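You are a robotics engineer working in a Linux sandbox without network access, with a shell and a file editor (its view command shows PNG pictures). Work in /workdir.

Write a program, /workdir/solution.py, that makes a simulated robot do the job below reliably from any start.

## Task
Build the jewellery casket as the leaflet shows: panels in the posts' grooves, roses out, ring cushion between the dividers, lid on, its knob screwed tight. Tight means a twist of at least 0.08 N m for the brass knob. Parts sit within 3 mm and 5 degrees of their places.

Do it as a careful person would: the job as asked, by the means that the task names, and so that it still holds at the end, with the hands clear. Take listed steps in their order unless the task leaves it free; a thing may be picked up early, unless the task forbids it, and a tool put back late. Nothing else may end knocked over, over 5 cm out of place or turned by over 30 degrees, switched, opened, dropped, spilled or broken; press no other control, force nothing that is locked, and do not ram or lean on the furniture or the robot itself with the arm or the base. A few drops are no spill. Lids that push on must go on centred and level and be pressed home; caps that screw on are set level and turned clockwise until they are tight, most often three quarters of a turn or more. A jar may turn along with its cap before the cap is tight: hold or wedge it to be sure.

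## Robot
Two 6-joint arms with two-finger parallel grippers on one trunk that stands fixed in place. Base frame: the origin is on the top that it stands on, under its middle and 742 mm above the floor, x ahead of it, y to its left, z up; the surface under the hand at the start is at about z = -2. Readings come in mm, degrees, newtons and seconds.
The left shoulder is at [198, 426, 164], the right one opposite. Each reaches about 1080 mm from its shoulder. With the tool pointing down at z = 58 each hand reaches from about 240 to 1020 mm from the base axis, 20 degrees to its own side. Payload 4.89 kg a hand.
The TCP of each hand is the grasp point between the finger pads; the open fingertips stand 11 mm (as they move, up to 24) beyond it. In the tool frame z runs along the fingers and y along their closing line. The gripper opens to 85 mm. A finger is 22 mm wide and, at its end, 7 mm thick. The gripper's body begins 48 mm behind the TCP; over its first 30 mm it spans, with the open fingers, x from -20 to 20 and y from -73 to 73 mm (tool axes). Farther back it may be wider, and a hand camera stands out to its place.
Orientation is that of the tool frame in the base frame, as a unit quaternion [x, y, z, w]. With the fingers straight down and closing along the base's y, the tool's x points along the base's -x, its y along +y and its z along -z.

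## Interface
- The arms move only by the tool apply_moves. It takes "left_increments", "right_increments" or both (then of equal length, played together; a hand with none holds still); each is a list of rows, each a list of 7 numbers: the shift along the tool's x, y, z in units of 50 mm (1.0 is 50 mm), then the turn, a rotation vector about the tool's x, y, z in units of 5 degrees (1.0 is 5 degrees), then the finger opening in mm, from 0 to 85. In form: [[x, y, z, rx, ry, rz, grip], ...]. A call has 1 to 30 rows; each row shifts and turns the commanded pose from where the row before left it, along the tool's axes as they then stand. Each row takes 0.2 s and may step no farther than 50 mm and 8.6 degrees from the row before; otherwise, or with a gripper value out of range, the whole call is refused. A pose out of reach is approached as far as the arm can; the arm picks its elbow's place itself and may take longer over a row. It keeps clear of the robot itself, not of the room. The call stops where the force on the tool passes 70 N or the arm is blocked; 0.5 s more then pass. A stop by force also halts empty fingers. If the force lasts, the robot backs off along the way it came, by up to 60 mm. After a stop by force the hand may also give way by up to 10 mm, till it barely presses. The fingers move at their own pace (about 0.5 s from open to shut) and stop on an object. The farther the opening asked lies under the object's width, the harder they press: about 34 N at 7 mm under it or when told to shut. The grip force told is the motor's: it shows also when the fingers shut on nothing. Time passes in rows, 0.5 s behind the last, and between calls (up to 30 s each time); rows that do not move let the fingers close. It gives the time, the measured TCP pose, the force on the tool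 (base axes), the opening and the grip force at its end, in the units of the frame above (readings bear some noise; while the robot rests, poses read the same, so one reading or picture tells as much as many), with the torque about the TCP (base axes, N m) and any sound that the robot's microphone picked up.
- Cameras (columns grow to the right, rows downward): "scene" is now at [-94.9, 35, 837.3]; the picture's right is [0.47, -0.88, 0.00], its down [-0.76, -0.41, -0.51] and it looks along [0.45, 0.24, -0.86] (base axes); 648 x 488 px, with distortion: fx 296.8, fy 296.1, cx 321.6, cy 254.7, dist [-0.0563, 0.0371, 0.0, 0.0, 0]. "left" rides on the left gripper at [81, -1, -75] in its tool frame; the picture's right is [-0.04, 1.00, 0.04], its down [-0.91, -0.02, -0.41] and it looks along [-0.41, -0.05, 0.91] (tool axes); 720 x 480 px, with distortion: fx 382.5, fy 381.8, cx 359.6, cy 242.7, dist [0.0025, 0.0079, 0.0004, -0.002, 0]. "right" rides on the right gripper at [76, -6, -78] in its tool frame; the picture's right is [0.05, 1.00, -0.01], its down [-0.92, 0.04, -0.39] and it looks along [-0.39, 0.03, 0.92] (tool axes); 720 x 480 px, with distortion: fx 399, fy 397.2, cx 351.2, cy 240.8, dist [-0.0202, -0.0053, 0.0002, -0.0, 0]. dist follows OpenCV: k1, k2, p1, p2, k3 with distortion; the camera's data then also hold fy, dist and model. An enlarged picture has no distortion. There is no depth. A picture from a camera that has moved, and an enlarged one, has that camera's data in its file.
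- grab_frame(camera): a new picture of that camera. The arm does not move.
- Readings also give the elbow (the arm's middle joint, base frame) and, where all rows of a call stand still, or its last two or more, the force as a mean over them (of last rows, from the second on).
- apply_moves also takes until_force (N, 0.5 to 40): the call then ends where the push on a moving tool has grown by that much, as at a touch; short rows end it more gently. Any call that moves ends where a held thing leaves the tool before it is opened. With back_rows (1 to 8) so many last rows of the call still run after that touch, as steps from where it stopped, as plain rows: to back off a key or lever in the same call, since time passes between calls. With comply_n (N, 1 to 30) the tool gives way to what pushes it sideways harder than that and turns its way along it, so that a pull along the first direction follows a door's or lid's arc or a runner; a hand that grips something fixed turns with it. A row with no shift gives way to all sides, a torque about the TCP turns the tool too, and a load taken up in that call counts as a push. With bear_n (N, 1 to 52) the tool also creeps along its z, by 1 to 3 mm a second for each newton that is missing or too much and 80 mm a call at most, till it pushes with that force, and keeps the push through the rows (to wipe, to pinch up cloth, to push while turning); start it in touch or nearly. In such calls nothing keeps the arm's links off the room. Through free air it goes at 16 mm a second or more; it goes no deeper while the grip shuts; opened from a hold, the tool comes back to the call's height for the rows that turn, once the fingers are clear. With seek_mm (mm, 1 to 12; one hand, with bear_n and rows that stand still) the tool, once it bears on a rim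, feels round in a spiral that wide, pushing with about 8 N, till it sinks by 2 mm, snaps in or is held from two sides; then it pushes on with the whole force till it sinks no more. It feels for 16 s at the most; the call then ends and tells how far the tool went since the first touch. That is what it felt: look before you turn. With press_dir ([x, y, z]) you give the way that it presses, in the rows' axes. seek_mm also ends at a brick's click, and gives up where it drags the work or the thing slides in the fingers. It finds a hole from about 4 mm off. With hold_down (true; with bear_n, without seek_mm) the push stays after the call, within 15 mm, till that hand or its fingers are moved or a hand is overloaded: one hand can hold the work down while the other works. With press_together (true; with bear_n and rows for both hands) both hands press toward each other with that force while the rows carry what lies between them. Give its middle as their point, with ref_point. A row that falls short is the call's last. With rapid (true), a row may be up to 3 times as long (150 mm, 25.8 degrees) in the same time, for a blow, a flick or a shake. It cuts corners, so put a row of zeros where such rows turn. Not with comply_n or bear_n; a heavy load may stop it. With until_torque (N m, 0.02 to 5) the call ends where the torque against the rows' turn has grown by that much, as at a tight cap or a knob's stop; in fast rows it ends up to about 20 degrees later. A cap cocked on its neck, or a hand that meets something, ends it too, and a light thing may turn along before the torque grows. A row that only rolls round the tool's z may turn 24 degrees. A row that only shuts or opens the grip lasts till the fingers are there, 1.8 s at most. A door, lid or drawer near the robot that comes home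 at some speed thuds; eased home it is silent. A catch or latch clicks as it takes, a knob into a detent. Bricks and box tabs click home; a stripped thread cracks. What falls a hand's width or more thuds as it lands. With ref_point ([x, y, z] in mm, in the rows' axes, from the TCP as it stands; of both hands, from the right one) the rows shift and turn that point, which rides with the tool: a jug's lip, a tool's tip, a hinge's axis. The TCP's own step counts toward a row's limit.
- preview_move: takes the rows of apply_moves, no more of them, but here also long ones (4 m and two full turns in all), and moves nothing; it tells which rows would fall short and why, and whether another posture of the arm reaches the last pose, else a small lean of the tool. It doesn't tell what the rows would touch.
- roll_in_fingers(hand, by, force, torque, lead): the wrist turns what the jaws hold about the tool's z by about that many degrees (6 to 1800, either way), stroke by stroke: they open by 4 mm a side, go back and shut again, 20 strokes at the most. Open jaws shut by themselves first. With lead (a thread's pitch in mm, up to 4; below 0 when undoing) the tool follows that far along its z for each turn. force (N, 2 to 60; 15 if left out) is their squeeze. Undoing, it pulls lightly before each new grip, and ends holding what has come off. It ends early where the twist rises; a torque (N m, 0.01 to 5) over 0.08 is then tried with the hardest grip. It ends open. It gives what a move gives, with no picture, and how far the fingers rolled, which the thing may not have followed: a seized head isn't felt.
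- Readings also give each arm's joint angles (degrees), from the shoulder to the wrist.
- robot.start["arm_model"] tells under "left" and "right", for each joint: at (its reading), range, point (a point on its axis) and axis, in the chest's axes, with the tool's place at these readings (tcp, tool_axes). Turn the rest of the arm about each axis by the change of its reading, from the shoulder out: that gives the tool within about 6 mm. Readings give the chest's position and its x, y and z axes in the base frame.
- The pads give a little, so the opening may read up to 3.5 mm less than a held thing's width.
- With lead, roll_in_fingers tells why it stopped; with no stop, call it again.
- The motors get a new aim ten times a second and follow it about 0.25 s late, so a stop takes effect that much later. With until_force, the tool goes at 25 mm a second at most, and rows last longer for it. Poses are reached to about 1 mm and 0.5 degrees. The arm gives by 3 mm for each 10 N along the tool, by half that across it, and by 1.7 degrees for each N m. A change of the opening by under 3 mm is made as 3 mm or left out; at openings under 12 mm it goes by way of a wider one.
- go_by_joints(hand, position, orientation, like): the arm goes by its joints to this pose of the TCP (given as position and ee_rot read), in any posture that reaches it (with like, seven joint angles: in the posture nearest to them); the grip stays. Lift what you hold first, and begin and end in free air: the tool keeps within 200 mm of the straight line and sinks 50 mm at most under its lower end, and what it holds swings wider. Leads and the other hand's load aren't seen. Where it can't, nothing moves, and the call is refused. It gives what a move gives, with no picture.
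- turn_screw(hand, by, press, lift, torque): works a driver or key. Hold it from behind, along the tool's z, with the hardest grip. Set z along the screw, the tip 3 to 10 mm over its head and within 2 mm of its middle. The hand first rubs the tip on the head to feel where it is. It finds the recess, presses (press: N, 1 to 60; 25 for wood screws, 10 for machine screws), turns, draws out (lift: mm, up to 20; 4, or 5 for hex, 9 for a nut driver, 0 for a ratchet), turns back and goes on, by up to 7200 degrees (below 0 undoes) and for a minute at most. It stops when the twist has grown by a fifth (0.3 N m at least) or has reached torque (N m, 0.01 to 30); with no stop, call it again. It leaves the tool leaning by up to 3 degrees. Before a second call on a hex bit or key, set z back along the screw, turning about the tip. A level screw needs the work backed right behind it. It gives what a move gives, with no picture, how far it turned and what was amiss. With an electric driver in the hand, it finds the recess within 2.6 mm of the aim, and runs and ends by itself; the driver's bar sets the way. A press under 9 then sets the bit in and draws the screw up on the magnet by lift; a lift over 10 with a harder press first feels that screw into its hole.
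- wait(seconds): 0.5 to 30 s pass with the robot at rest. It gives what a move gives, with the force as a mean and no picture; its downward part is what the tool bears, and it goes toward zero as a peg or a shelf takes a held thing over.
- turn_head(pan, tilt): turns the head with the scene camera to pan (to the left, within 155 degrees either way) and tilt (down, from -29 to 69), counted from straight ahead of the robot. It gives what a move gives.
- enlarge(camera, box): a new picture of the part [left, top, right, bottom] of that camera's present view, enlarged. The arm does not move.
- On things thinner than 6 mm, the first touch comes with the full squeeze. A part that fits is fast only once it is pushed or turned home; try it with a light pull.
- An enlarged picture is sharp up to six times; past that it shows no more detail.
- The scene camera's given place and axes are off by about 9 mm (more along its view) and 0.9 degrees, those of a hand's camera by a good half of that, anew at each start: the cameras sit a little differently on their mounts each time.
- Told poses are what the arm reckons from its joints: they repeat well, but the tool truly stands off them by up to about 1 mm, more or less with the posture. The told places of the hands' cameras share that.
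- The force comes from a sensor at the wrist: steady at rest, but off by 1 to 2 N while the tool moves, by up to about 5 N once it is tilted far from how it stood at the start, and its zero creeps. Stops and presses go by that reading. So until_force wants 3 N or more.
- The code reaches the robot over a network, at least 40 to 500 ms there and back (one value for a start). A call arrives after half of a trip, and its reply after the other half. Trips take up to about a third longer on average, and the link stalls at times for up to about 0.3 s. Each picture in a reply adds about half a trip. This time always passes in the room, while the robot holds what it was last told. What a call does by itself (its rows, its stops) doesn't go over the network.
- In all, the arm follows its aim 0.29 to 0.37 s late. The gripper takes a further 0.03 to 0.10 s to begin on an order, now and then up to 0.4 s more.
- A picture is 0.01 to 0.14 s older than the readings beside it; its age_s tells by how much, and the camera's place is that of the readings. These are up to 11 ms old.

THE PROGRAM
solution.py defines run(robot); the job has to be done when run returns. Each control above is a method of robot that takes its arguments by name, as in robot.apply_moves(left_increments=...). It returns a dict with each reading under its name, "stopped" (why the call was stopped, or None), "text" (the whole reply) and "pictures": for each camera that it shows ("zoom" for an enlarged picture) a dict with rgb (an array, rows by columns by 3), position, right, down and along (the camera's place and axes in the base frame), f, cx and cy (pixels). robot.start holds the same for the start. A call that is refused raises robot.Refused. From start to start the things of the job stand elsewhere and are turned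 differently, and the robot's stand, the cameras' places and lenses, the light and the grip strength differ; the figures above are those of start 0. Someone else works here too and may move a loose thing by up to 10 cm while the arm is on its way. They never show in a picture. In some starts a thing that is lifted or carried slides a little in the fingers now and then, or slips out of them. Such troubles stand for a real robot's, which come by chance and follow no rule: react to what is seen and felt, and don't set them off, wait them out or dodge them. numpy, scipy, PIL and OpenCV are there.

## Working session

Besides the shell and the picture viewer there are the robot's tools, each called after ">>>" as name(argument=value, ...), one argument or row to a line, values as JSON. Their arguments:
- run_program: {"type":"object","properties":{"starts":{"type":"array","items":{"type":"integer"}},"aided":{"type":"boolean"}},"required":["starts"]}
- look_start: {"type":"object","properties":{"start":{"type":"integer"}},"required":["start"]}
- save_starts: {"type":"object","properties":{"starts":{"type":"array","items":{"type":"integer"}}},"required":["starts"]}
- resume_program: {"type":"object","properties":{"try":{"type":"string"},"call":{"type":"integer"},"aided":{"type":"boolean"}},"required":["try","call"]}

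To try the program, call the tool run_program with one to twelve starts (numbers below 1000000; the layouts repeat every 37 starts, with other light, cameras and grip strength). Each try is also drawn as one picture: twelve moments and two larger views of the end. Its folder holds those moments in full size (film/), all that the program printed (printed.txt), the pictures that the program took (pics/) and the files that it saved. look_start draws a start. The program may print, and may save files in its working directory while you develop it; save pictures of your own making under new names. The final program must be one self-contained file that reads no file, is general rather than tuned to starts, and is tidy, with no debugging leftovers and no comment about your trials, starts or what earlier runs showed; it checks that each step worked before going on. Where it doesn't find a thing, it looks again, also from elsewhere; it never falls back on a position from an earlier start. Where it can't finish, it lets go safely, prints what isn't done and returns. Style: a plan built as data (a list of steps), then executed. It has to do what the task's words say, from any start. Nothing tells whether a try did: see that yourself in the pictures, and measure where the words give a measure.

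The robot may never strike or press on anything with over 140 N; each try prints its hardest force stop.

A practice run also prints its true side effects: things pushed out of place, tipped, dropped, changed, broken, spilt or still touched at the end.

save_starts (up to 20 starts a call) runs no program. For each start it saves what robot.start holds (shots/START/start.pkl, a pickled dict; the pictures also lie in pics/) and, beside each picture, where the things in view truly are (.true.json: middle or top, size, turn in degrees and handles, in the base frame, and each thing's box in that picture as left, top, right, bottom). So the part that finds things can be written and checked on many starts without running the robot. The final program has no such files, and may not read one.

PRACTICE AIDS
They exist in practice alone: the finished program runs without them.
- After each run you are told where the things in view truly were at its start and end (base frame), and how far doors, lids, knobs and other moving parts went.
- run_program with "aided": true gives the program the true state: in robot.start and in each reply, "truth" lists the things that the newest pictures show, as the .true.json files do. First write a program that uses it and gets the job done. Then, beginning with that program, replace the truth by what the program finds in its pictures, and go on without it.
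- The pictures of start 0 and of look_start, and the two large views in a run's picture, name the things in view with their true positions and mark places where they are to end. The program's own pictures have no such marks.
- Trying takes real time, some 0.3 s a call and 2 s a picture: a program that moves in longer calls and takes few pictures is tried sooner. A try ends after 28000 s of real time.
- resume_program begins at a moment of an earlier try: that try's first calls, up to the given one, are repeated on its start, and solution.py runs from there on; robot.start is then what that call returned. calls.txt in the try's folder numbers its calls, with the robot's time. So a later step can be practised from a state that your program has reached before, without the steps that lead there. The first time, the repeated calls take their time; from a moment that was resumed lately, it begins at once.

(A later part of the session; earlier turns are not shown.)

```bash
cd /workdir && ls && md5sum solution.py solution_033_final.py.txt && wc -l src/* && cat src/45_fallen.py
```

```text
dev
pics
runs
shots
solution.py
solution_027_final.py.txt
solution_033_final.py.txt
src
src_v1
src_v10
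src_v11
src_v2
src_v3
src_v4
src_v5
src_v6
src_v7
src_v8
src_v9
start0
tools
view
82027cbb061d66d52a9eea6bfc6aa876  solution.py
82027cbb061d66d52a9eea6bfc6aa876  solution_033_final.py.txt
   166 src/10_geometry.py
   239 src/20_kit.py
   208 src/30_vision.py
   237 src/40_finding.py
   124 src/45_fallen.py
   228 src/50_arm.py
   578 src/60_bench.py
   595 src/70_builder.py
  2375 total
# ---------------------------------------------------------------------------- fallen things

SLANTS = 12    # directions into which a picture's straight edges are sorted
FLIPS = [np.eye(4), turn(X, 180), turn(Y, 180), turn(Z, 180)]
ROLLS = np.array([turn(Z, roll) for roll in range(0, 360, 3)])
BOX_EDGES = np.array([pair for pair in itertools.combinations(CUBE, 2) if np.dot(*pair) == 1])


class Sketch:
    """The straight edges in a view, and for each slant how far every pixel is from such an edge."""

    def __init__(self, view):
        self.view = view
        images = [np.clip(110 + gain * view.tones[..., tone], 0, 255) for tone, gain in ((0, 70), (1, 150))]
        found = [cv2.createLineSegmentDetector().detect(image.astype(np.uint8))[0] for image in images]
        self.strokes = np.vstack([np.zeros((0, 1, 4))] + [each for each in found if each is not None]).reshape(-1, 2, 2)
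        self.free = ~view.covered([box.grown(2.0) for box in view.fingers()])
        self.free[[0, -1]] = self.free[:, [0, -1]] = False
        slants = heading(np.diff(self.strokes, axis=1)[:, 0].T)
        self.gaps = np.ones((SLANTS, *self.free.shape), np.uint8)
        for n, layer in enumerate(self.gaps):
            alike = np.abs(wrapped(2 * slants - 360 * n / SLANTS)) < 320 / SLANTS
            cv2.polylines(layer, list(np.round(self.strokes[alike]).astype(np.int32)), False, 0)
            layer[:] = np.minimum(4 * cv2.distanceTransform(layer, cv2.DIST_L2, 3), 255)

    def bears_out(self, edges, tolerance):
        """For edges in space, as pairs of ends: the share that lies on a stroke, and the share in view."""
        first, last = np.moveaxis(self.view.project(edges).astype(np.float32), -2, 0)
        slant = np.round(heading(np.moveaxis(last - first, -1, 0)) * SLANTS / 180).astype(int) % SLANTS
        nearness = np.exp(-0.5 * (np.arange(256) / (4 * tolerance)) ** 2)
        met = seen = 0
        for share in np.linspace(0.05, 0.95, 6):
            pixels = np.clip(first + share * (last - first) + 0.5, 0, self.view.size - 1).astype(int)
            free = self.free[pixels[..., 1], pixels[..., 0]] / 6
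            met, seen = met + free * nearness[self.gaps[slant, pixels[..., 1], pixels[..., 0]]], seen + free
        return met, seen


def sketches_near(sketches, point):
    return sorted(sketches, key=lambda sketch: length(sketch.view.eye - point))[:8]


def edges_in_space(sketches, region, known):
    """The straight edges in the region that several views agree on and that no known box explains."""
    heights = np.arange(region.corners()[:, 2].min(), region.corners()[:, 2].max(), 2.0)
    pairs = np.array(list(itertools.product(range(len(heights)), repeat=2)))
    found = []
    for sketch in sketches:
        strokes = sketch.strokes[length(np.diff(sketch.strokes, axis=1)[:, 0]) > 28]
        for ends in np.stack([sketch.view.on_level(strokes, z).reshape(-1, 2, 3) for z in heights], 1):
            if region.distance(ends[5]).max() > 0 or not sketch.bears_out(ends[5], 1)[1] > 0.8:
                continue
            edges = ends[pairs, (0, 1)]
            met, seen = np.sum([other.bears_out(edges, 1.3) for other in sketches_near(sketches, ends[5, 0])
                                if other is not sketch], 0)
            support = met / (seen + 1)
            edge = edges[support.argmax()]
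            points = np.linspace(*edge, 9)
            if support.max() > 0.35 and np.median(np.min([box.distance(points) for box in known], 0)) > 2:
                found.append((support.max() * np.sqrt(length(edge[1] - edge[0])), edge))
    edges = []
    for _, edge in sorted(found, key=lambda each: -each[0]):
        if all(length(edge.mean(0) - other.mean(0)) > 3 for other in edges):
            edges.append(edge)
    return edges


def boxes_along(edge, half):
    """The poses of a box of this half size that has the edge on one of its own, flush with an end."""
    span, poses = length(edge[1] - edge[0]), []
    for order in itertools.permutations(range(3)):
        sides = half[list(order)]
        if span - 6 < 2 * sides[2] < 4 * span:
            axes = np.eye(4)[[*order, 3]]
            axes[0] *= np.linalg.det(axes)
            poses += [frame(a, b - a, (0.6, 0.3, 0.74)) @ ROLLS @ shift(*sides) @ axes for a, b in (edge, edge[::-1])]
    return np.reshape(poses, (-1, 4, 4))


def box_guesses(sketches, edges, half):
    """For each edge, the pose of a box of this half size that suits the views best; the best first."""
    spans, guesses = length(np.diff(BOX_EDGES, axis=1)[:, 0] * half), []
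    for edge in edges:
        if not len(poses := boxes_along(edge, half)):
            continue
        ribs = np.einsum("nij,ekj->neki", poses[:, :3, :3], BOX_EDGES * half) + poses[:, None, None, :3, 3]
        totals = 0
        for sketch in sketches_near(sketches, edge[0]):
            eye = np.einsum("nij,ni->nj", poses[:, :3, :3], sketch.view.eye - poses[:, :3, 3])
            facing = (eye[:, None] * BOX_EDGES.mean(1) > half).any(-1)
            totals = totals + (np.array(sketch.bears_out(ribs, 2.5)) * facing) @ spans
        support = totals[0] / (totals[1] + 4 * half.sum())
        guesses.append((support.max(), poses[support.argmax()]))
    return [pose for support, pose in sorted(guesses, key=lambda guess: -guess[0]) if support > 0.35]


def knob_guesses(model, chart, views):
    """The knob as it may lie where the views agree best on a patch of brass."""
    patches = [(score, carry(spot, z * Z)) for z in range(3, 100, 3)
               for score, spot in chart.matches(chart.cut(views, brassy, z), (20, 20), 6, [0], 3)]
    middles, guesses = [], []
    for _, middle in sorted(patches, key=lambda patch: -patch[0]):
        if all(length((middle - other)[:2]) > 40 for other in middles):
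            middles.append(middle)
    ways = [turn(Z, yaw) @ turn(Y, tilt) for yaw in range(0, 360, 24) for tilt in (70, 90)] + FLIPS[:2]
    for middle in middles[:4]:
        poses = shift(*middle) @ ways @ shift(z=-0.58 * model.size[2])
        fits = sorted(fit_edges(model.at(pose), nearest(views, middle), (), ANY_WAY, (3.0, 1.5, 0.7)) for pose in poses)
        guesses += [model.at(fit.pose) for fit in fits[-3:]]
    return guesses


def fallen_guesses(model, chart, sketches, edges):
    """Parts like the model, in the poses in which it may lie."""
    if model.kind == "knob":
        return knob_guesses(model, chart, [sketch.view for sketch in sketches])
    body, poses = model.body, []
    for pose in box_guesses(sketches, edges, body.half):
        if all(length((pose - other)[:3, 3]) > 1.5 for other in poses):
            poses.append(pose)
    alike = FLIPS[:2] if model.kind in ("post", "lid") else FLIPS[:1]
    if model.kind == "cushion":
        alike = [shift(y=rolls * model.size[1] / 5) for rolls in (0, 1, -1)]
    return [model.at(pose @ change @ inverse(body.pose)) for pose in poses for change in alike]
```

```bash
cd /workdir && cat dev/cush2.py && cat dev/x_slip.py
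```

```text
from cand import *
from multiprocessing import Pool
C=[('028_start205',888),('028_start205',949),('039_start254',45),('039_start254',110),('039_start254',180)]+[('037_start'+a.split('_')[0],int(a.split('_')[1])) for a in '234_1189 234_1280 237_1104 241_1100 242_956 245_859 254_1142 254_1307 254_1764 254_2418 255_1060 255_1649 241_1154'.split()]
def one(c):
    B,views=load(*c);B.loose=[p for p in B.loose if p.kind!='cushion'];t=time.time();B.update(views)
    ps=[p for p in B.loose if p.kind=='cushion']
    if not ps: return '%s none'%(c,),[draw(S.nearest(views,B.plinth.top)[0],[],zoom=.4)]*2
    p=ps[0];near=S.nearest(views,p.middle);f=S.fit_edges(p,near,B.boxes(p),S.ANY_WAY,(.7,))
    return '%s %.2f ends %.2f %s tilt %.0f seams %.2f %.0fs'%(c,f.score,f.ends,S.carry(S.inverse(B.plinth.pose),p.middle).round(),p.tilt,S.seams(p,near,B.boxes(p)),time.time()-t),[draw(v,[p],B.boxes(p),crop=280) for v in near[:4:3]]
cv2.setNumThreads(1);ims=[]
with Pool(2) as P:
    for s,i in P.imap(one,C): print(s,flush=True);ims+=i
tile(ims,6)
_insert, _rescue = Builder.insert, Builder.rescue
def _slipping(b, move):
    kind, arm = move.part.kind, b.arm
    if 'rng' not in _D:
        rng = _D['rng'] = np.random.default_rng(int(b.bench.board[0, 3] * 1000))
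        _D['todo'] = {'post': rng.integers(4), **{str(k): rng.integers(2) * (k in BOARDS) for k in rng.choice(BOARDS + ('cushion', 'knob'), 2, False)}}
        log('TEST drops', _D['todo'])
    _D['todo'][kind] = _D['todo'].get(kind, -5) - 1
    if _D['todo'][kind] != -1: return _insert(b, move)
    goal = raised(move.goal @ inverse(b.hold), JOINTS[kind].above)
    path, far = b.way_to(goal), length((goal - arm.pose)[:2, 3]) * _D['rng'].uniform(.15, .85)
    arm.fly(path[:1 + next(i for i, p in enumerate(path) if length((goal - p)[:2, 3]) < far)])
    arm.grip(b.grasp.width + 5)
    raise Trouble('TEST dropped the ' + kind)
def _drawing(b, part):
    if _FORCE_DRAW and 'drew' not in _D and 'rng' in _D and _D['rng'].random() < .4:
        _D['drew'] = 1; checkpoint(b, 'forced draw')
        if b.draw(part): return True
    return _rescue(b, part)
Builder.insert, Builder.rescue = _slipping, _drawing
_FORCE_DRAW = True
_STOP = 90
```

```bash
cd /workdir && cat src/60_bench.py
```

```text
# ---------------------------------------------------------------------------- planning

@dataclass
class Handling:
    """How a kind of part is held. Of each list, the first choice is the best."""
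    width: float       # what the fingers span
    yaws: tuple        # headings of the tool's x on the part
    depths: tuple      # how far the fingertips reach below the part's top
    slides: tuple      # shifts of the fingers along the tool's x
    pitches: tuple     # leans of the tool about its closing line
    spares: tuple      # how much wider than the part the fingers open
    tops: tuple = ((0, 0, 0),)    # the turns that bring other faces of the part to the top


@dataclass
class Joint:
    """How a kind of part goes into its seat."""
    guides: tuple      # the kinds of part that set its place along its x and along its y
    play: tuple        # how far off it may be along these and still go in
    entry: float       # how far it sinks from the seat's mouth
    above: float       # the height over the seat from which it comes down
    touch: float       # the force that tells that it has missed the mouth
    lead: float = 0    # how much lower one end is held, so that it goes in first


def both_ways(*values):
    return (0,) + tuple(sign * value for value in values for sign in (1, -1))


ALL_ROUND = tuple(range(0, 360, 30))
HANDLING = {
    "post": Handling(17.8, (0, 90, 180, 270), (24,), both_ways(4, 8), both_ways(8, 15, 30, 45), (16, 9)),
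    "long panel": Handling(3.9, (0, 180), (28, 20, 14, 9), both_ways(15, 30, 45), both_ways(15, 30), (14, 9)),
    "short panel": Handling(3.9, (0, 180), (28, 20, 14, 9), both_ways(13, 26), both_ways(15, 30), (14, 9)),
    "divider": Handling(3.9, (0, 180), (18, 14, 10), both_ways(13, 26), both_ways(15, 30), (14, 9)),
    "cushion": Handling(36.6, (90, 270), (10,), (0,), both_ways(8, 15, 30), (14, 9)),
    "lid": Handling(STUD, ALL_ROUND, (-0.8,), (0,), (0,), (12,)),
    "knob": Handling(23.8, ALL_ROUND, (15,), (0,), both_ways(15, 30), (16, 9)),
}
FACES, FLANKS = ((90, 0, 0), (-90, 0, 0)), ((0, 90, 0), (0, -90, 0))
OFF_CENTRE = both_ways(12, 24, 36)[1:]
RESCUE = {    # further ways to hold a part that has fallen
    "post": Handling(17.8, (0, 90, 180, 270), (24, 16, 34, 44), both_ways(4, 8, 12),
                     both_ways(*range(30, 106, 15)), (14, 7)),
    "long panel": Handling(49.5, (0, 180), (8, 5, 4, 3), both_ways(15, 30, 45, 60), both_ways(15, 30), (12, 7), FACES),
    "short panel": Handling(49.5, (0, 180), (8, 5, 4, 3), OFF_CENTRE, both_ways(15, 30), (12, 7), FACES),
    "divider": Handling(33.7, (0, 180), (8, 5, 4, 3), OFF_CENTRE, both_ways(15, 30), (12, 7), FACES),
    "cushion": Handling(29.5, (90, 270), (18, 12), (22, -22, 34, -34), both_ways(15, 30), (14, 9), FLANKS),
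}
JOINTS = {
    "post": Joint(("plinth", "plinth"), (0.5, 0.5), TENON_LENGTH, 35, 3.5),
    "long panel": Joint(("post", "post"), (0.9, 0.5), 49.6, 72, 2.0, 5.0),
    "short panel": Joint(("post", "post"), (0.8, 0.5), 49.6, 72, 2.5, 5.0),
    "divider": Joint(("long panel", "plinth"), (1.2, 0.35), 6.3, 64, 2.5, 3.0),
    "cushion": Joint(("divider", "long panel"), (1.2, 1.5), 27.4, 58, 3.0),
    "lid": Joint(("short panel", "long panel"), (0.8, 0.8), LID_PLUG, 30, 2.5),
    "knob": Joint(("lid", "lid"), (0.5, 0.5), STUD_LENGTH, 30, 3.0),
}
EASY, DETOUR = 9.5, 4.0    # a cost that is not worth bettering, and the cost of one more move
HOVER = 4.0    # how high a part that is laid down may still be when a fingertip meets the board
PAD = 11.0    # from the fingertips to the middle of what the pads hold
HAND_POINTS = np.vstack([box.skin(14) for box in HAND_BOXES])


@cache
def hand_points(opening):
    return np.vstack([HAND_POINTS] + [box.skin(6) for box in finger_boxes(opening)])


@dataclass
class Grasp:
    pose: np.ndarray    # of the tool, in the part's frame
    width: float
    opening: float
    pitch: float
    cost: float


def knob_grasps(knob):
    """The ways to hold a fallen knob across its head; the farther in on the pads, the better."""
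    width, head = knob.size[0], shift(z=(KNOB_PROFILE[3][1] + KNOB_PROFILE[4][1]) / 2 * knob.shape.scale)
    ground, finger = carry(knob.pose, knob.shape.edges[:, :3])[:, 2].min(), finger_boxes(width)[0].corners()
    for yaw, pitch in itertools.product(ALL_ROUND, range(-165, 181, 15)):
        way = head @ turn(Z, yaw) @ turn(X, 180) @ turn(Y, pitch)
        _, slope, rise = (knob.pose @ way)[2, :3]
        if abs(slope) > 0.3 or rise > -0.42:
            continue
        for bite, slide, spare in itertools.product((9, 7, 5.5, 4.5), both_ways(3, 6), (14, 7)):
            pose = way @ shift(slide, 0, bite - tip_reach(width))
            if carry(knob.pose @ pose, finger)[:, 2].min() > ground:
                cost = abs(pitch) / 60 + 1.2 * max(9 - bite, abs(slide) - 2) + (14 - spare) / 8
                yield Grasp(pose, width, width + spare, pitch, cost)


def grasps_of(part):
    if part.kind == "knob" and part.fallen:
        yield from knob_grasps(part)
        return
    for how in [HANDLING[part.kind]] + ([RESCUE[part.kind]] if part.fallen else []):
        width = how.width * part.shape.scale
        tops = [shift(z=part.size[2] / 2) @ way @ shift(z=abs(way[:3, 2] @ part.size) / 2)
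                for way in map(turn, how.tops)]
        for top, yaw, depth, slide, pitch in itertools.product(tops, how.yaws, how.depths, how.slides, how.pitches):
            pad = top @ turn(Z, yaw) @ shift(slide, 0, PAD - depth * part.shape.scale) @ turn(X, 180)
            pose = pad @ turn(Y, pitch) @ shift(z=PAD - tip_reach(width))
            cost = abs(pitch) / (20 if part.fallen else 10) + abs(slide) / 15 + 5 * abs(1 - depth / how.depths[0])
            for spare in how.spares:
                yield Grasp(pose, width, width + spare, pitch, cost + (how.spares[0] - spare) / 8)


def pinches_of(part):
    """Grasps from above across a fallen part's outline, however its faces are turned."""
    skin = np.vstack([box.skin(3) for box in part.boxes()])
    for yaw in heading(part.pose[:3, part.size.argmax()]) + np.arange(0, 360, 90):
        level = pointing_down(part.middle, yaw)
        points = carry(inverse(level), skin)
        for slide in np.linspace(-1, 1, 7) * np.ptp(points[:, 0]) / 3:
            _, across, down = points[np.abs(points[:, 0] - slide) < 9].T
            sides, width = (across.min(), across.max()), np.ptp(across)
            contact = max(down[np.abs(across - side) < 1.5].min() for side in sides)
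            for bite, pitch, spare in itertools.product((9, 6, 3), both_ways(15, 30), (14, 7)):
                pad = inverse(part.pose) @ level @ shift(slide, np.mean(sides), contact + bite - PAD)
                pose = pad @ turn(Y, pitch) @ shift(z=PAD - tip_reach(width))
                cost = abs(pitch) / 15 + abs(slide) / 10 + (9 - bite) / 2 + (14 - spare) / 8
                if width + spare < WIDE_OPEN:
                    yield Grasp(pose, width, width + spare, pitch, cost)


@dataclass(eq=False)
class Seat:
    """A place in the casket: the poses that are right for it, in the plinth's frame, and its part."""
    kind: str
    poses: list
    part: Part = None
    former: Part = None    # the part as it sat here before it was missed

    @property
    def least(self):
        """The share of its part's edges that must be seen; a divider beside its slot still shows half."""
        return 0.7 if self.kind == "divider" else 0.52


class Mouth:
    """How far an opening may lie from where it was seen, as the pecks at it have shown:
    along the part, and across it at each of its one or two feet."""
    GRID = np.linspace(-3, 3, 61)

    def __init__(self, play, feet):
        self.plays = [play[0]] + feet * [play[1]]
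        self.offsets = np.meshgrid(*[self.GRID] * (1 + feet), indexing="ij", sparse=True)
        along, first, last = (self.offsets[axis] for axis in (0, 1, feet))
        self.belief = (0.6 + along ** 2 + (first + last) ** 2 / 4 + (first - last) ** 2) ** -(2 + feet / 2)

    def admits(self, axis, miss):
        return ramp(self.plays[axis] - np.abs(miss), -0.15, 0.15)

    def learn(self, foot, x, y, entered):
        beyond = x - self.offsets[0]
        if len(self.offsets) > 2:    # each end of a panel is stopped only by its own post
            beyond = np.maximum(beyond if foot == 1 else -beyond, 0)
        chance = 0.01 + 0.9 * self.admits(0, beyond) * self.admits(foot, self.offsets[foot] - y)
        self.belief *= chance if entered else 1 - chance

    def best(self):
        """The offsets with the best odds: along the part, across its first foot and across its last."""
        odds = self.belief
        for axis in range(odds.ndim):
            odds = ndimage.convolve1d(odds, self.admits(axis, self.GRID), axis, mode="constant")
        return self.GRID[np.take(np.unravel_index(odds.argmax(), odds.shape), (0, 1, -1))]


@dataclass
class Move:
    """Takes a part to the goal pose: its seat, or with no seat a free spot where it stands upright."""
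    part: Part
    grasp: Grasp
    goal: np.ndarray
    seat: Seat
    cost: float

    def __lt__(self, other):
        return self.cost < other.cost


class Bench:
    """What is known of the work board and the things on it."""

    def __init__(self, board, scale):
        self.board, self.scale, self.front = board, scale, heading(-board[:3, 1])
        self.shapes = {kind: shape_of(kind, scale) for kind in SIZE}
        self.plinth = self.part("plinth", board)
        self.seats = [Seat(kind, poses) for kind in HANDLING for poses in seats_of(kind, self.scale)]
        self.loose, self.lost = [], []    # the parts yet to be put in; those that went missing
        self.missed = []    # the tool poses for a grip to which the hand did not get
        self.fittings = [Box(board @ shift(x * self.scale, y * self.scale), np.array([w / 2, d / 2, h]) * self.scale)
                         for x, y, w, d, h in FITTINGS]
        self.middle = board @ shift(*np.multiply(BOARD_MIDDLE, self.scale))
        self.half = np.multiply(BOARD, self.scale / 2)
        leaflet = self.middle @ shift(0, self.half[1] + 14, -BOARD_THICKNESS) @ turn(X, -25)
        self.surroundings = [Box.between((-900, -900, -100), (900, 900, -BOARD_THICKNESS)).moved(board),
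                             Box.between((*-self.half, -100), (*self.half, 0)).moved(self.middle),
                             Box.between((-340, 0, 0), (340, 150, 305)).moved(leaflet)]

    def part(self, kind, pose=None):
        return Part(kind, self.shapes[kind], pose)

    def placed(self, *kinds):
        return [seat.part for seat in self.seats if seat.part and seat.kind in (kinds or HANDLING)]

    def free_seats(self, kind):
        return [seat for seat in self.seats if seat.kind == kind and not seat.part]

    def parts(self, but=None):
        return [part for part in [self.plinth] + self.placed() + self.loose if part is not but]

    def boxes(self, but=None):
        return self.fittings + [box for part in self.parts(but) for box in part.boxes()]

    def place_in(self, seat, pose):
        """Of the poses that are right for the seat, the one that is nearest to this pose."""
        return min(self.plinth.pose @ seat.poses, key=lambda right: apart(right, pose)[1])

    def seat_under(self, part):
        """The free seat that the part has entered, whichever way it faces, or None."""
        for seat in self.free_seats(part.kind):
            offset = part.middle - part.at(self.place_in(seat, part.pose)).middle
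            if length(offset[:2]) < 5 and -4 < offset[2] < JOINTS[part.kind].entry and part.tilt < 20:
                return seat
        return None

    def book(self, part):
        """Books the part as in place if it is; the knob need only stand on its stud."""
        if seat := self.seat_under(part):
            right = self.place_in(seat, part.pose)
            offset, angle = part.middle - part.at(right).middle, apart(right, part.pose)[1]
            log("INSPECT", part.kind, six_of(inverse(right) @ part.pose))  #DEV
            if part.tilt < 6 if part.kind == "knob" else length(offset) < 2.7 and angle < 4.5:
                seat.part = part
                self.loose.remove(part)
        return part not in self.loose

    def missing(self, kind):
        return len(self.free_seats(kind)) - sum(part.kind == kind for part in self.loose)

    def track(self, views, starts, windows):
        """Follows the casket if it has been pushed: from these starts, its edges are fitted as one."""
        casket = Shape(self.scale)
        for part in [self.plinth] + self.placed():
            casket.add(part.shape, inverse(self.plinth.pose) @ part.pose)
        others = [box for part in self.loose for box in part.boxes()]
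        fit = max(fit_edges(Part("plinth", casket, start), views, others, LEVEL, windows) for start in starts)
        log("track %.2f" % fit.score, six_of(inverse(self.plinth.pose) @ fit.pose))  #DEV
        if fit.score > 0.35:
            self.move_casket(fit.pose)

    def update(self, views):
        """Brings all up to date by views of the whole board."""
        pushed = find_plinth(Chart(self.plinth.pose, (460, 400), 2.0), views, self.scale)
        self.track(views, [self.plinth.pose] + ([] if pushed is None else [pushed]), (4.0, 2.0, 1.0, 0.5))
        self.recall_seats(views)
        for part in list(self.loose):
            if not self.confirm(part, views, 0.55):
                self.forget(part)
        self.search(views)
        if not any(map(self.missing, HANDLING)) and not any(part.fallen for part in self.loose):
            self.check_seats(views)

    def confirm(self, part, views, least):
        """Whether the part is seen about where it was; if so, its pose is brought up to date."""
        fit = fit_edges(part, nearest(views, part.middle), self.boxes(part), ANY_WAY, (2.5, 1.2, 0.6))
        log("recheck", part.kind, "%.2f %.2f" % (fit.score, fit.ends), six_of(inverse(part.pose) @ fit.pose))  #DEV
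        if seen := fit.score > least and fit.ends > 0.75 * fit.score:
            part.pose = fit.pose
        return seen

    def recall_seats(self, views):
        """Takes up the parts again that were missed in their seats, but are seen there after all."""
        for seat in self.seats:
            if seat.former and not seat.part and self.confirm(seat.former, views, max(seat.least, 0.6)):
                self.loose = [part for part in self.loose
                              if part.kind != seat.kind or self.seat_under(part) not in (None, seat)] + [seat.former]
                seat.former = None

    def check_seats(self, views):
        """Frees the seats that are seen to have lost their parts."""
        for seat in self.seats:
            if seat.part in (self.placed("lid", "knob") or self.placed()):
                near, others = nearest(views, seat.part.middle), self.boxes(seat.part)
                if sum(view.shows(seat.part.top[None], others)[0] for view in near) >= 3:
                    fit = fit_edges(seat.part, near, others, ANY_WAY, (2.5, 1.2, 0.6))
< truncated lines 291-328 >
...(self.part(kind), chart, sketches, edges)
            guesses += itertools.islice((each for each in candidates if self.credible(each, views)), 36)
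        while guesses:
            others = self.boxes()
            fits = [fit_any_turn(guess, nearest(views, guess.middle), others, ANY_WAY, (3.0, 1.5, 0.7))
                    for guess in guesses]
            ranked = sorted(zip(fits, guesses), key=lambda pair: -pair[0].score - pair[1].size[0] / 600)
            guesses = [guess.at(fit.pose) for fit, guess in ranked
                       if fit.score > 0.5 and self.credible(guess.at(fit.pose), views)]
            log("fallen", [(g.kind, round(float(f.score), 2), g.at(f.pose).middle.round().astype(int).tolist(), round(g.at(f.pose).tilt)) for f, g in ranked if self.credible(g.at(f.pose), views)][:1])  #DEV
            self.loose += guesses[:1]
            guesses = [guess for guess in guesses[1:] if self.missing(guess.kind) and self.credible(guess, views)]

    def credible(self, part, views):
        """Whether the part has room and support where it is thought to lie, and the board does not show there."""
        body, boxes, near = part.body.moved(part.pose), self.boxes(), nearest(views, part.middle)
        core = Box(body.pose, np.maximum(body.half - 3.5, 0.1)).skin(6)
        room = np.min([box.distance(core) for box in boxes], 0)
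        if room.min() < -0.5 or np.median(room) < 1.2 or core[:, 2].min() < self.board[2, 3] - BOARD_THICKNESS:
            return False
        if not self.overhang(part.middle) and clearance(part.hull().skin(6), boxes + self.surroundings) > 6:
            return False
        if part.kind == "cushion" and abs(part.pose[2, 1]) < 0.7 and seams(part, near, boxes) < 0.13:
            return False
        colour, least = (brassy, 0.6) if part.kind == "knob" else (unlike_board, 0.8)
        return (colour_at(core, near, colour).mean() > least
                and sum(view.shows(core, boxes).mean() for view in near) > 1)

    def set_facing(self, part, views):
        """Turns the part's frame to where its roses or grooves are seen; tells whether there was need to."""
        others, yaw = self.boxes(part), 0
        if part.kind in PANELS:
            evidence = part.roses + rose_side(part, views, others)
            log("roses", part.roses, evidence)  #DEV
            part.roses, yaw = min(abs(evidence), 3.0), 180 * (evidence < 0)
        elif part.kind == "post" and not part.fallen:
            scores = [fit_edges(part.at(part.pose @ turn(Z, 90 * n)), views, others, SEATED, (0.5,)).score
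                      for n in range(4)]
            log("facing", np.array(scores))  #DEV
            yaw = 90 * np.argmax(np.add(scores, (0.02, 0, 0, 0)))
        part.pose = part.pose @ turn(Z, yaw)
        return yaw > 0

    def right_way_round(self, part, views):
        """Of the poses with the same outline: one with the roses where they are seen, and
        upright or else least turned from how the part last stood."""
        self.set_facing(part, views)
        middle = shift(z=part.size[2] / 2)
        poses = part.pose @ middle @ (FLIPS[::2] if part.kind in PANELS else FLIPS) @ inverse(middle)
        lost = [other for other in self.lost if other.kind == part.kind and other.tilt < 45 < part.tilt < 135]
        if not lost:
            return max(poses, key=lambda pose: pose[2, 2])
        last = min(lost, key=lambda other: length((other.middle - part.middle)[:2]))
        return min(poses, key=lambda pose: apart(last.pose, pose)[1])

    def guide(self, kind, point):
        """The nearest part of this kind in the casket, and the pose that is right for it."""
        if kind == "plinth":
            return self.plinth, self.plinth.pose
        seats = [seat for seat in self.seats if seat.kind == kind]
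        seat = min(seats, key=lambda seat: length(seat.part.middle - point))
        return seat.part, self.place_in(seat, seat.part.pose)

    def contacts(self, move):
        """The corners of the part's foot at the seat's mouth, each with an axis and its guide there."""
        joint = JOINTS[move.part.kind]
        corners = np.c_[SQUARE * move.part.size[:2] / 2, np.full(4, joint.entry * self.scale)]
        return [(corner, axis, *self.guide(kind, carry(move.goal, corner)))
                for axis, kind in zip((X, Y), joint.guides) for corner in corners]

    def fitting_pose(self, move):
        """The pose in the seat that lies midway between the guides as they stand."""
        goal, rows, offsets = self.place_in(move.seat, move.goal), [], []
        for corner, axis, guide, right in self.contacts(move):
            offsets.append((carry(inverse(goal) @ guide.pose @ inverse(right) @ goal, corner) - corner) @ axis)
            rows.append([*axis[:2], np.radians(np.cross(corner, axis)[2])])
        x, y, yaw = np.linalg.lstsq(rows, offsets, rcond=None)[0]
        log("fitting", x, y, yaw, np.array(offsets))  #DEV
        return goal @ shift(x, y) @ turn(Z, yaw)

    def move_casket(self, pose):
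        change = pose @ inverse(self.plinth.pose)
        for part in [self.plinth] + self.placed():
            part.pose = trued(change @ part.pose)

    def overhang(self, point, margin=0.0):
        """How far a point lies beyond the board's rim, where unknown things may stand."""
        return max(0, (np.abs(carry(inverse(self.middle), point)[:2]) - self.half).max() + margin)

    def awkwardness(self, arm, tool, opening, obstacles):
        """The cost of bringing the hand down to this pose; infinite if it cannot be done."""
        if tool[2, 2] > -0.2 or abs(tool[2, 1]) > 0.78 or not all(arm.reaches(raised(tool, up)) for up in (0, 90)):
            return np.inf
        points = [carry(backed(tool, up), hand_points(round(opening))) for up in (-1, 15)]
        room = clearance(np.vstack(points), obstacles, 6.0)
        if room < 0 or not arm.keeps_off(tool, obstacles):
            return np.inf
        camera = carry(tool, (108, 0, -62))
        cramped = max(0, 270 - length((camera - arm.shoulder)[:2]))
        return ((6 - room) ** 2 / 6 + cramped / 40 + (self.overhang(camera) + self.overhang(carry(tool, -150 * Z))) / 25
                + abs(arm.roll(tool)) / 300 + angle_between(tool[:3, 2], -Z) ** 2 / 1500)

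    def picks(self, arm, part, others=(), ways=grasps_of):
        """The better grasps by which the part can be taken from where it is, the best first."""
        obstacles = self.boxes(part) + self.surroundings + list(others)
        grasps, least, doubtful = [], np.inf, False
        for grasp in sorted(ways(part), key=lambda grasp: grasp.cost):
            if grasp.cost > least + (6 if part.fallen else 2.5):
                break
            tool = part.pose @ grasp.pose
            grasp.cost += 8 * abs(tool[2, 1]) + self.awkwardness(arm, tool, grasp.opening, obstacles)
            grasp.cost += 2 * sum(np.less(apart(tool, pose), (12, 12)).all() for pose in self.missed)
            if grasp.cost == np.inf:
                continue
            if (grasp.cost < least or doubtful) and not arm.can_reach(tool):
                doubtful = True
            else:
                least = min(least, grasp.cost)
                grasps.append(grasp)
        return sorted(grasps, key=lambda grasp: grasp.cost)

    def moves_to_seat(self, arm, part, grasps):
        obstacles = self.boxes(part) + self.surroundings
        short = {"cushion": 14, "lid": 2}.get(part.kind, 0)
        steepest = {"post": 30, "knob": 0}.get(part.kind, 15)
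        for grasp in [grasp for grasp in grasps if abs(grasp.pitch) <= steepest][:24]:
            for seat in self.free_seats(part.kind):
                for goal in self.plinth.pose @ seat.poses:
                    tool = raised(goal @ grasp.pose, short)
                    swing = abs(arm.roll(tool) - arm.roll(part.pose @ grasp.pose))
                    outward = length(carry(inverse(self.plinth.pose) @ tool, 80 * X)[:2])
                    cost = self.awkwardness(arm, tool, grasp.width + 10, obstacles)
                    yield Move(part, grasp, goal, seat, grasp.cost + cost + swing / 400 + outward / 100)

    def free_spots(self, arm, part):
        """The roomiest places on the board within easy reach, some way apart."""
        grid = np.array(list(itertools.product(*[np.arange(25 - half, half - 25, 10) for half in self.half], [0])))
        places = carry(self.middle, grid)
        room = np.min([box.distance(places + 5 * Z) for box in self.boxes(part)], 0)
        rim = (self.half - np.abs(grid[:, :2])).min(1)
        effort = arm.strain(places) / 25 + length(places - part.middle) / 80
        merit = np.minimum(room, 50) + np.minimum(rim, 70) / 2 - effort
        spots = []
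        for index in np.argsort(-merit):
            if room[index] > 20 and all(length(places[index] - spot) > 28 for spot in spots):
                spots.append(places[index])
        return spots[:20]

    def moves_aside(self, arm, part, grasps, rest=np.eye(4)):
        """For each pose in which the part can rest like this on a free spot, the best move there."""
        things, skin = self.boxes(part), part.at(np.eye(4)).hull().skin(8)
        ways = {}
        for grasp in grasps:
            tool = rest @ grasp.pose
            if abs(tool[2, 1]) < 0.1 and carry(tool, hand_points(round(grasp.opening)))[:, 2].min() > 1.5:
                ways.setdefault(tuple(tool[:3, :3].round(1).flat), grasp)
        for spot, yaw in itertools.product(self.free_spots(arm, part) if ways else (), ALL_ROUND):
            goal = shift(*spot) @ turn(Z, heading(self.board[:3, 0]) + yaw) @ rest
            if clearance(carry(goal, skin), things) < 12 or any(map(self.overhang, part.at(goal).hull().corners())):
                continue
            moves = []
            for grasp in list(ways.values())[:5]:
                cost = self.awkwardness(arm, goal @ grasp.pose, grasp.opening, things + self.surroundings)
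                moves.append(Move(part, grasp, goal, None, grasp.cost + cost))
            yield min(moves)

    def plan(self, arm, parts):
        """The best move of one of these parts: to a seat, or else to where it can be gripped anew."""
        picks = [(part, grasps) for part in parts if (grasps := self.picks(arm, part))]
        for planner in (self.moves_to_seat, self.moves_aside):
            if move := best_of(arm, [move for part, grasps in picks for move in planner(arm, part, grasps)]):
                return move
        raise Trouble("there is no room to grip the " + parts[0].kind)

    def way_up(self, arm, part, detours=2):
        """The first of the moves that stand a post or the knob up with ease, or None.

        It may first be laid on its side elsewhere, and before that be taken upside down to where this can be done."""
        grasps = self.picks(arm, part)
        direct = best_of(arm, self.moves_aside(arm, part, grasps))
        limit = direct.cost - DETOUR if direct else np.inf
        side = shift(-part.size[2] / 2, 0, part.size[0] / 2 + HOVER) @ turn(Y, 90)
        upside_down = shift(z=part.size[2] + HOVER) @ turn(X, 180)
        choices = [side @ turn(Z, roll) for roll in HANDLING[part.kind].yaws], [upside_down]
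        for further, rests in enumerate(choices[:detours] if limit > EASY else ()):
            tried = []
            for move in sorted(move for rest in rests for move in self.moves_aside(arm, part, grasps, rest)):
                laid = part.at(raised(move.goal, -HOVER))
                if len(tried) == 10 or move.cost >= limit:
                    break
                if all(length(laid.top - top) > 15 for top in tried) and best_of(arm, [move]):
                    tried.append(laid.top)
                    if (onward := self.way_up(arm, laid, further)) and onward.cost < limit:
                        return move
        return direct

    def way_out(self, arm, part):
        """The move that takes a fallen part as it lies to where there is more room round it, or None."""
        things = self.boxes(part)
        rest = shift(*-part.middle[:2], HOVER - part.hull().corners()[:, 2].min()) @ part.pose
        moves = list(self.moves_aside(arm, part, self.picks(arm, part, ways=pinches_of), rest))
        for move in moves:
            laid = part.at(move.goal)
            move.cost += crowding(laid, things) + self.overhang(laid.middle, 70) / 15
        return best_of(arm, moves)

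    def slides(self, part):
        """The level shifts by which the part can slide to more room, one for each direction, the best first."""
        things, skin, corners = self.boxes(part), part.hull().skin(6), part.hull().corners()
        snug, best = min(clearance(skin, things), 0) - 0.7, []

        def cost(slide):
            return crowding(part.at(shift(*slide) @ part.pose), things) + length(slide) / 150

        for yaw in range(0, 360, 15):
            slides = np.outer(range(0, 125, 5), turn(Z, self.front + yaw)[:3, 0])
            free = itertools.takewhile(lambda slide: clearance(skin + slide, things) > snug, slides)
            best += sorted((slide for slide in free if not any(map(self.overhang, corners + slide))), key=cost)[:1]
        return sorted(filter(any, best), key=cost)

    def way_to_push(self, arm, part):
        """The two poses between which the shut fingers push a fallen part into the open, or None."""
        others, skin = self.boxes(part) + self.surroundings, part.hull().skin(3) - part.middle
        for slide, depth in itertools.product(self.slides(part), (12, 6, 2.5)):
            way = unit(slide)
            lane = skin[np.abs(skin @ np.cross(Z, way)) < 7]
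            height = lane[:, 2].max() - depth
            tip = part.middle + height * Z + ((lane[lane[:, 2] > height] @ way).min() - 15) * way
            for pitch, yaw in itertools.product(both_ways(15, 30), range(0, 360, 90)):
                start = pointing_down(tip, heading(way) + yaw) @ turn(Y, pitch) @ shift(z=-tip_reach(0))
                end = shift(*slide + 5 * way) @ start
                poses = [(start, others + part.boxes())] + [(pose, others) for pose in line(start, end, 10.0)]
                if (all(self.awkwardness(arm, pose, 0, obstacles) < np.inf for pose, obstacles in poses)
                        and arm.can_reach(start) and arm.can_reach(end)):
                    return start, end
        return None


def crowding(part, boxes):
    """The cost of the lack of room round and over a part."""
    points = np.vstack([part.hull().skin(20) + height * Z for height in (5, 40)])
    return ramp(np.min([box.distance(points) for box in boxes], 0), 60, 0).mean() * 12


def best_of(arm, moves):
    """The cheapest of the moves that the arm can make, or None."""
    for move in sorted(moves)[:40]:
        ends = (pose @ move.grasp.pose for pose in (move.part.pose, move.goal))
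        if move.cost < np.inf and all(map(arm.can_reach, ends)):
            return move
    return None
```

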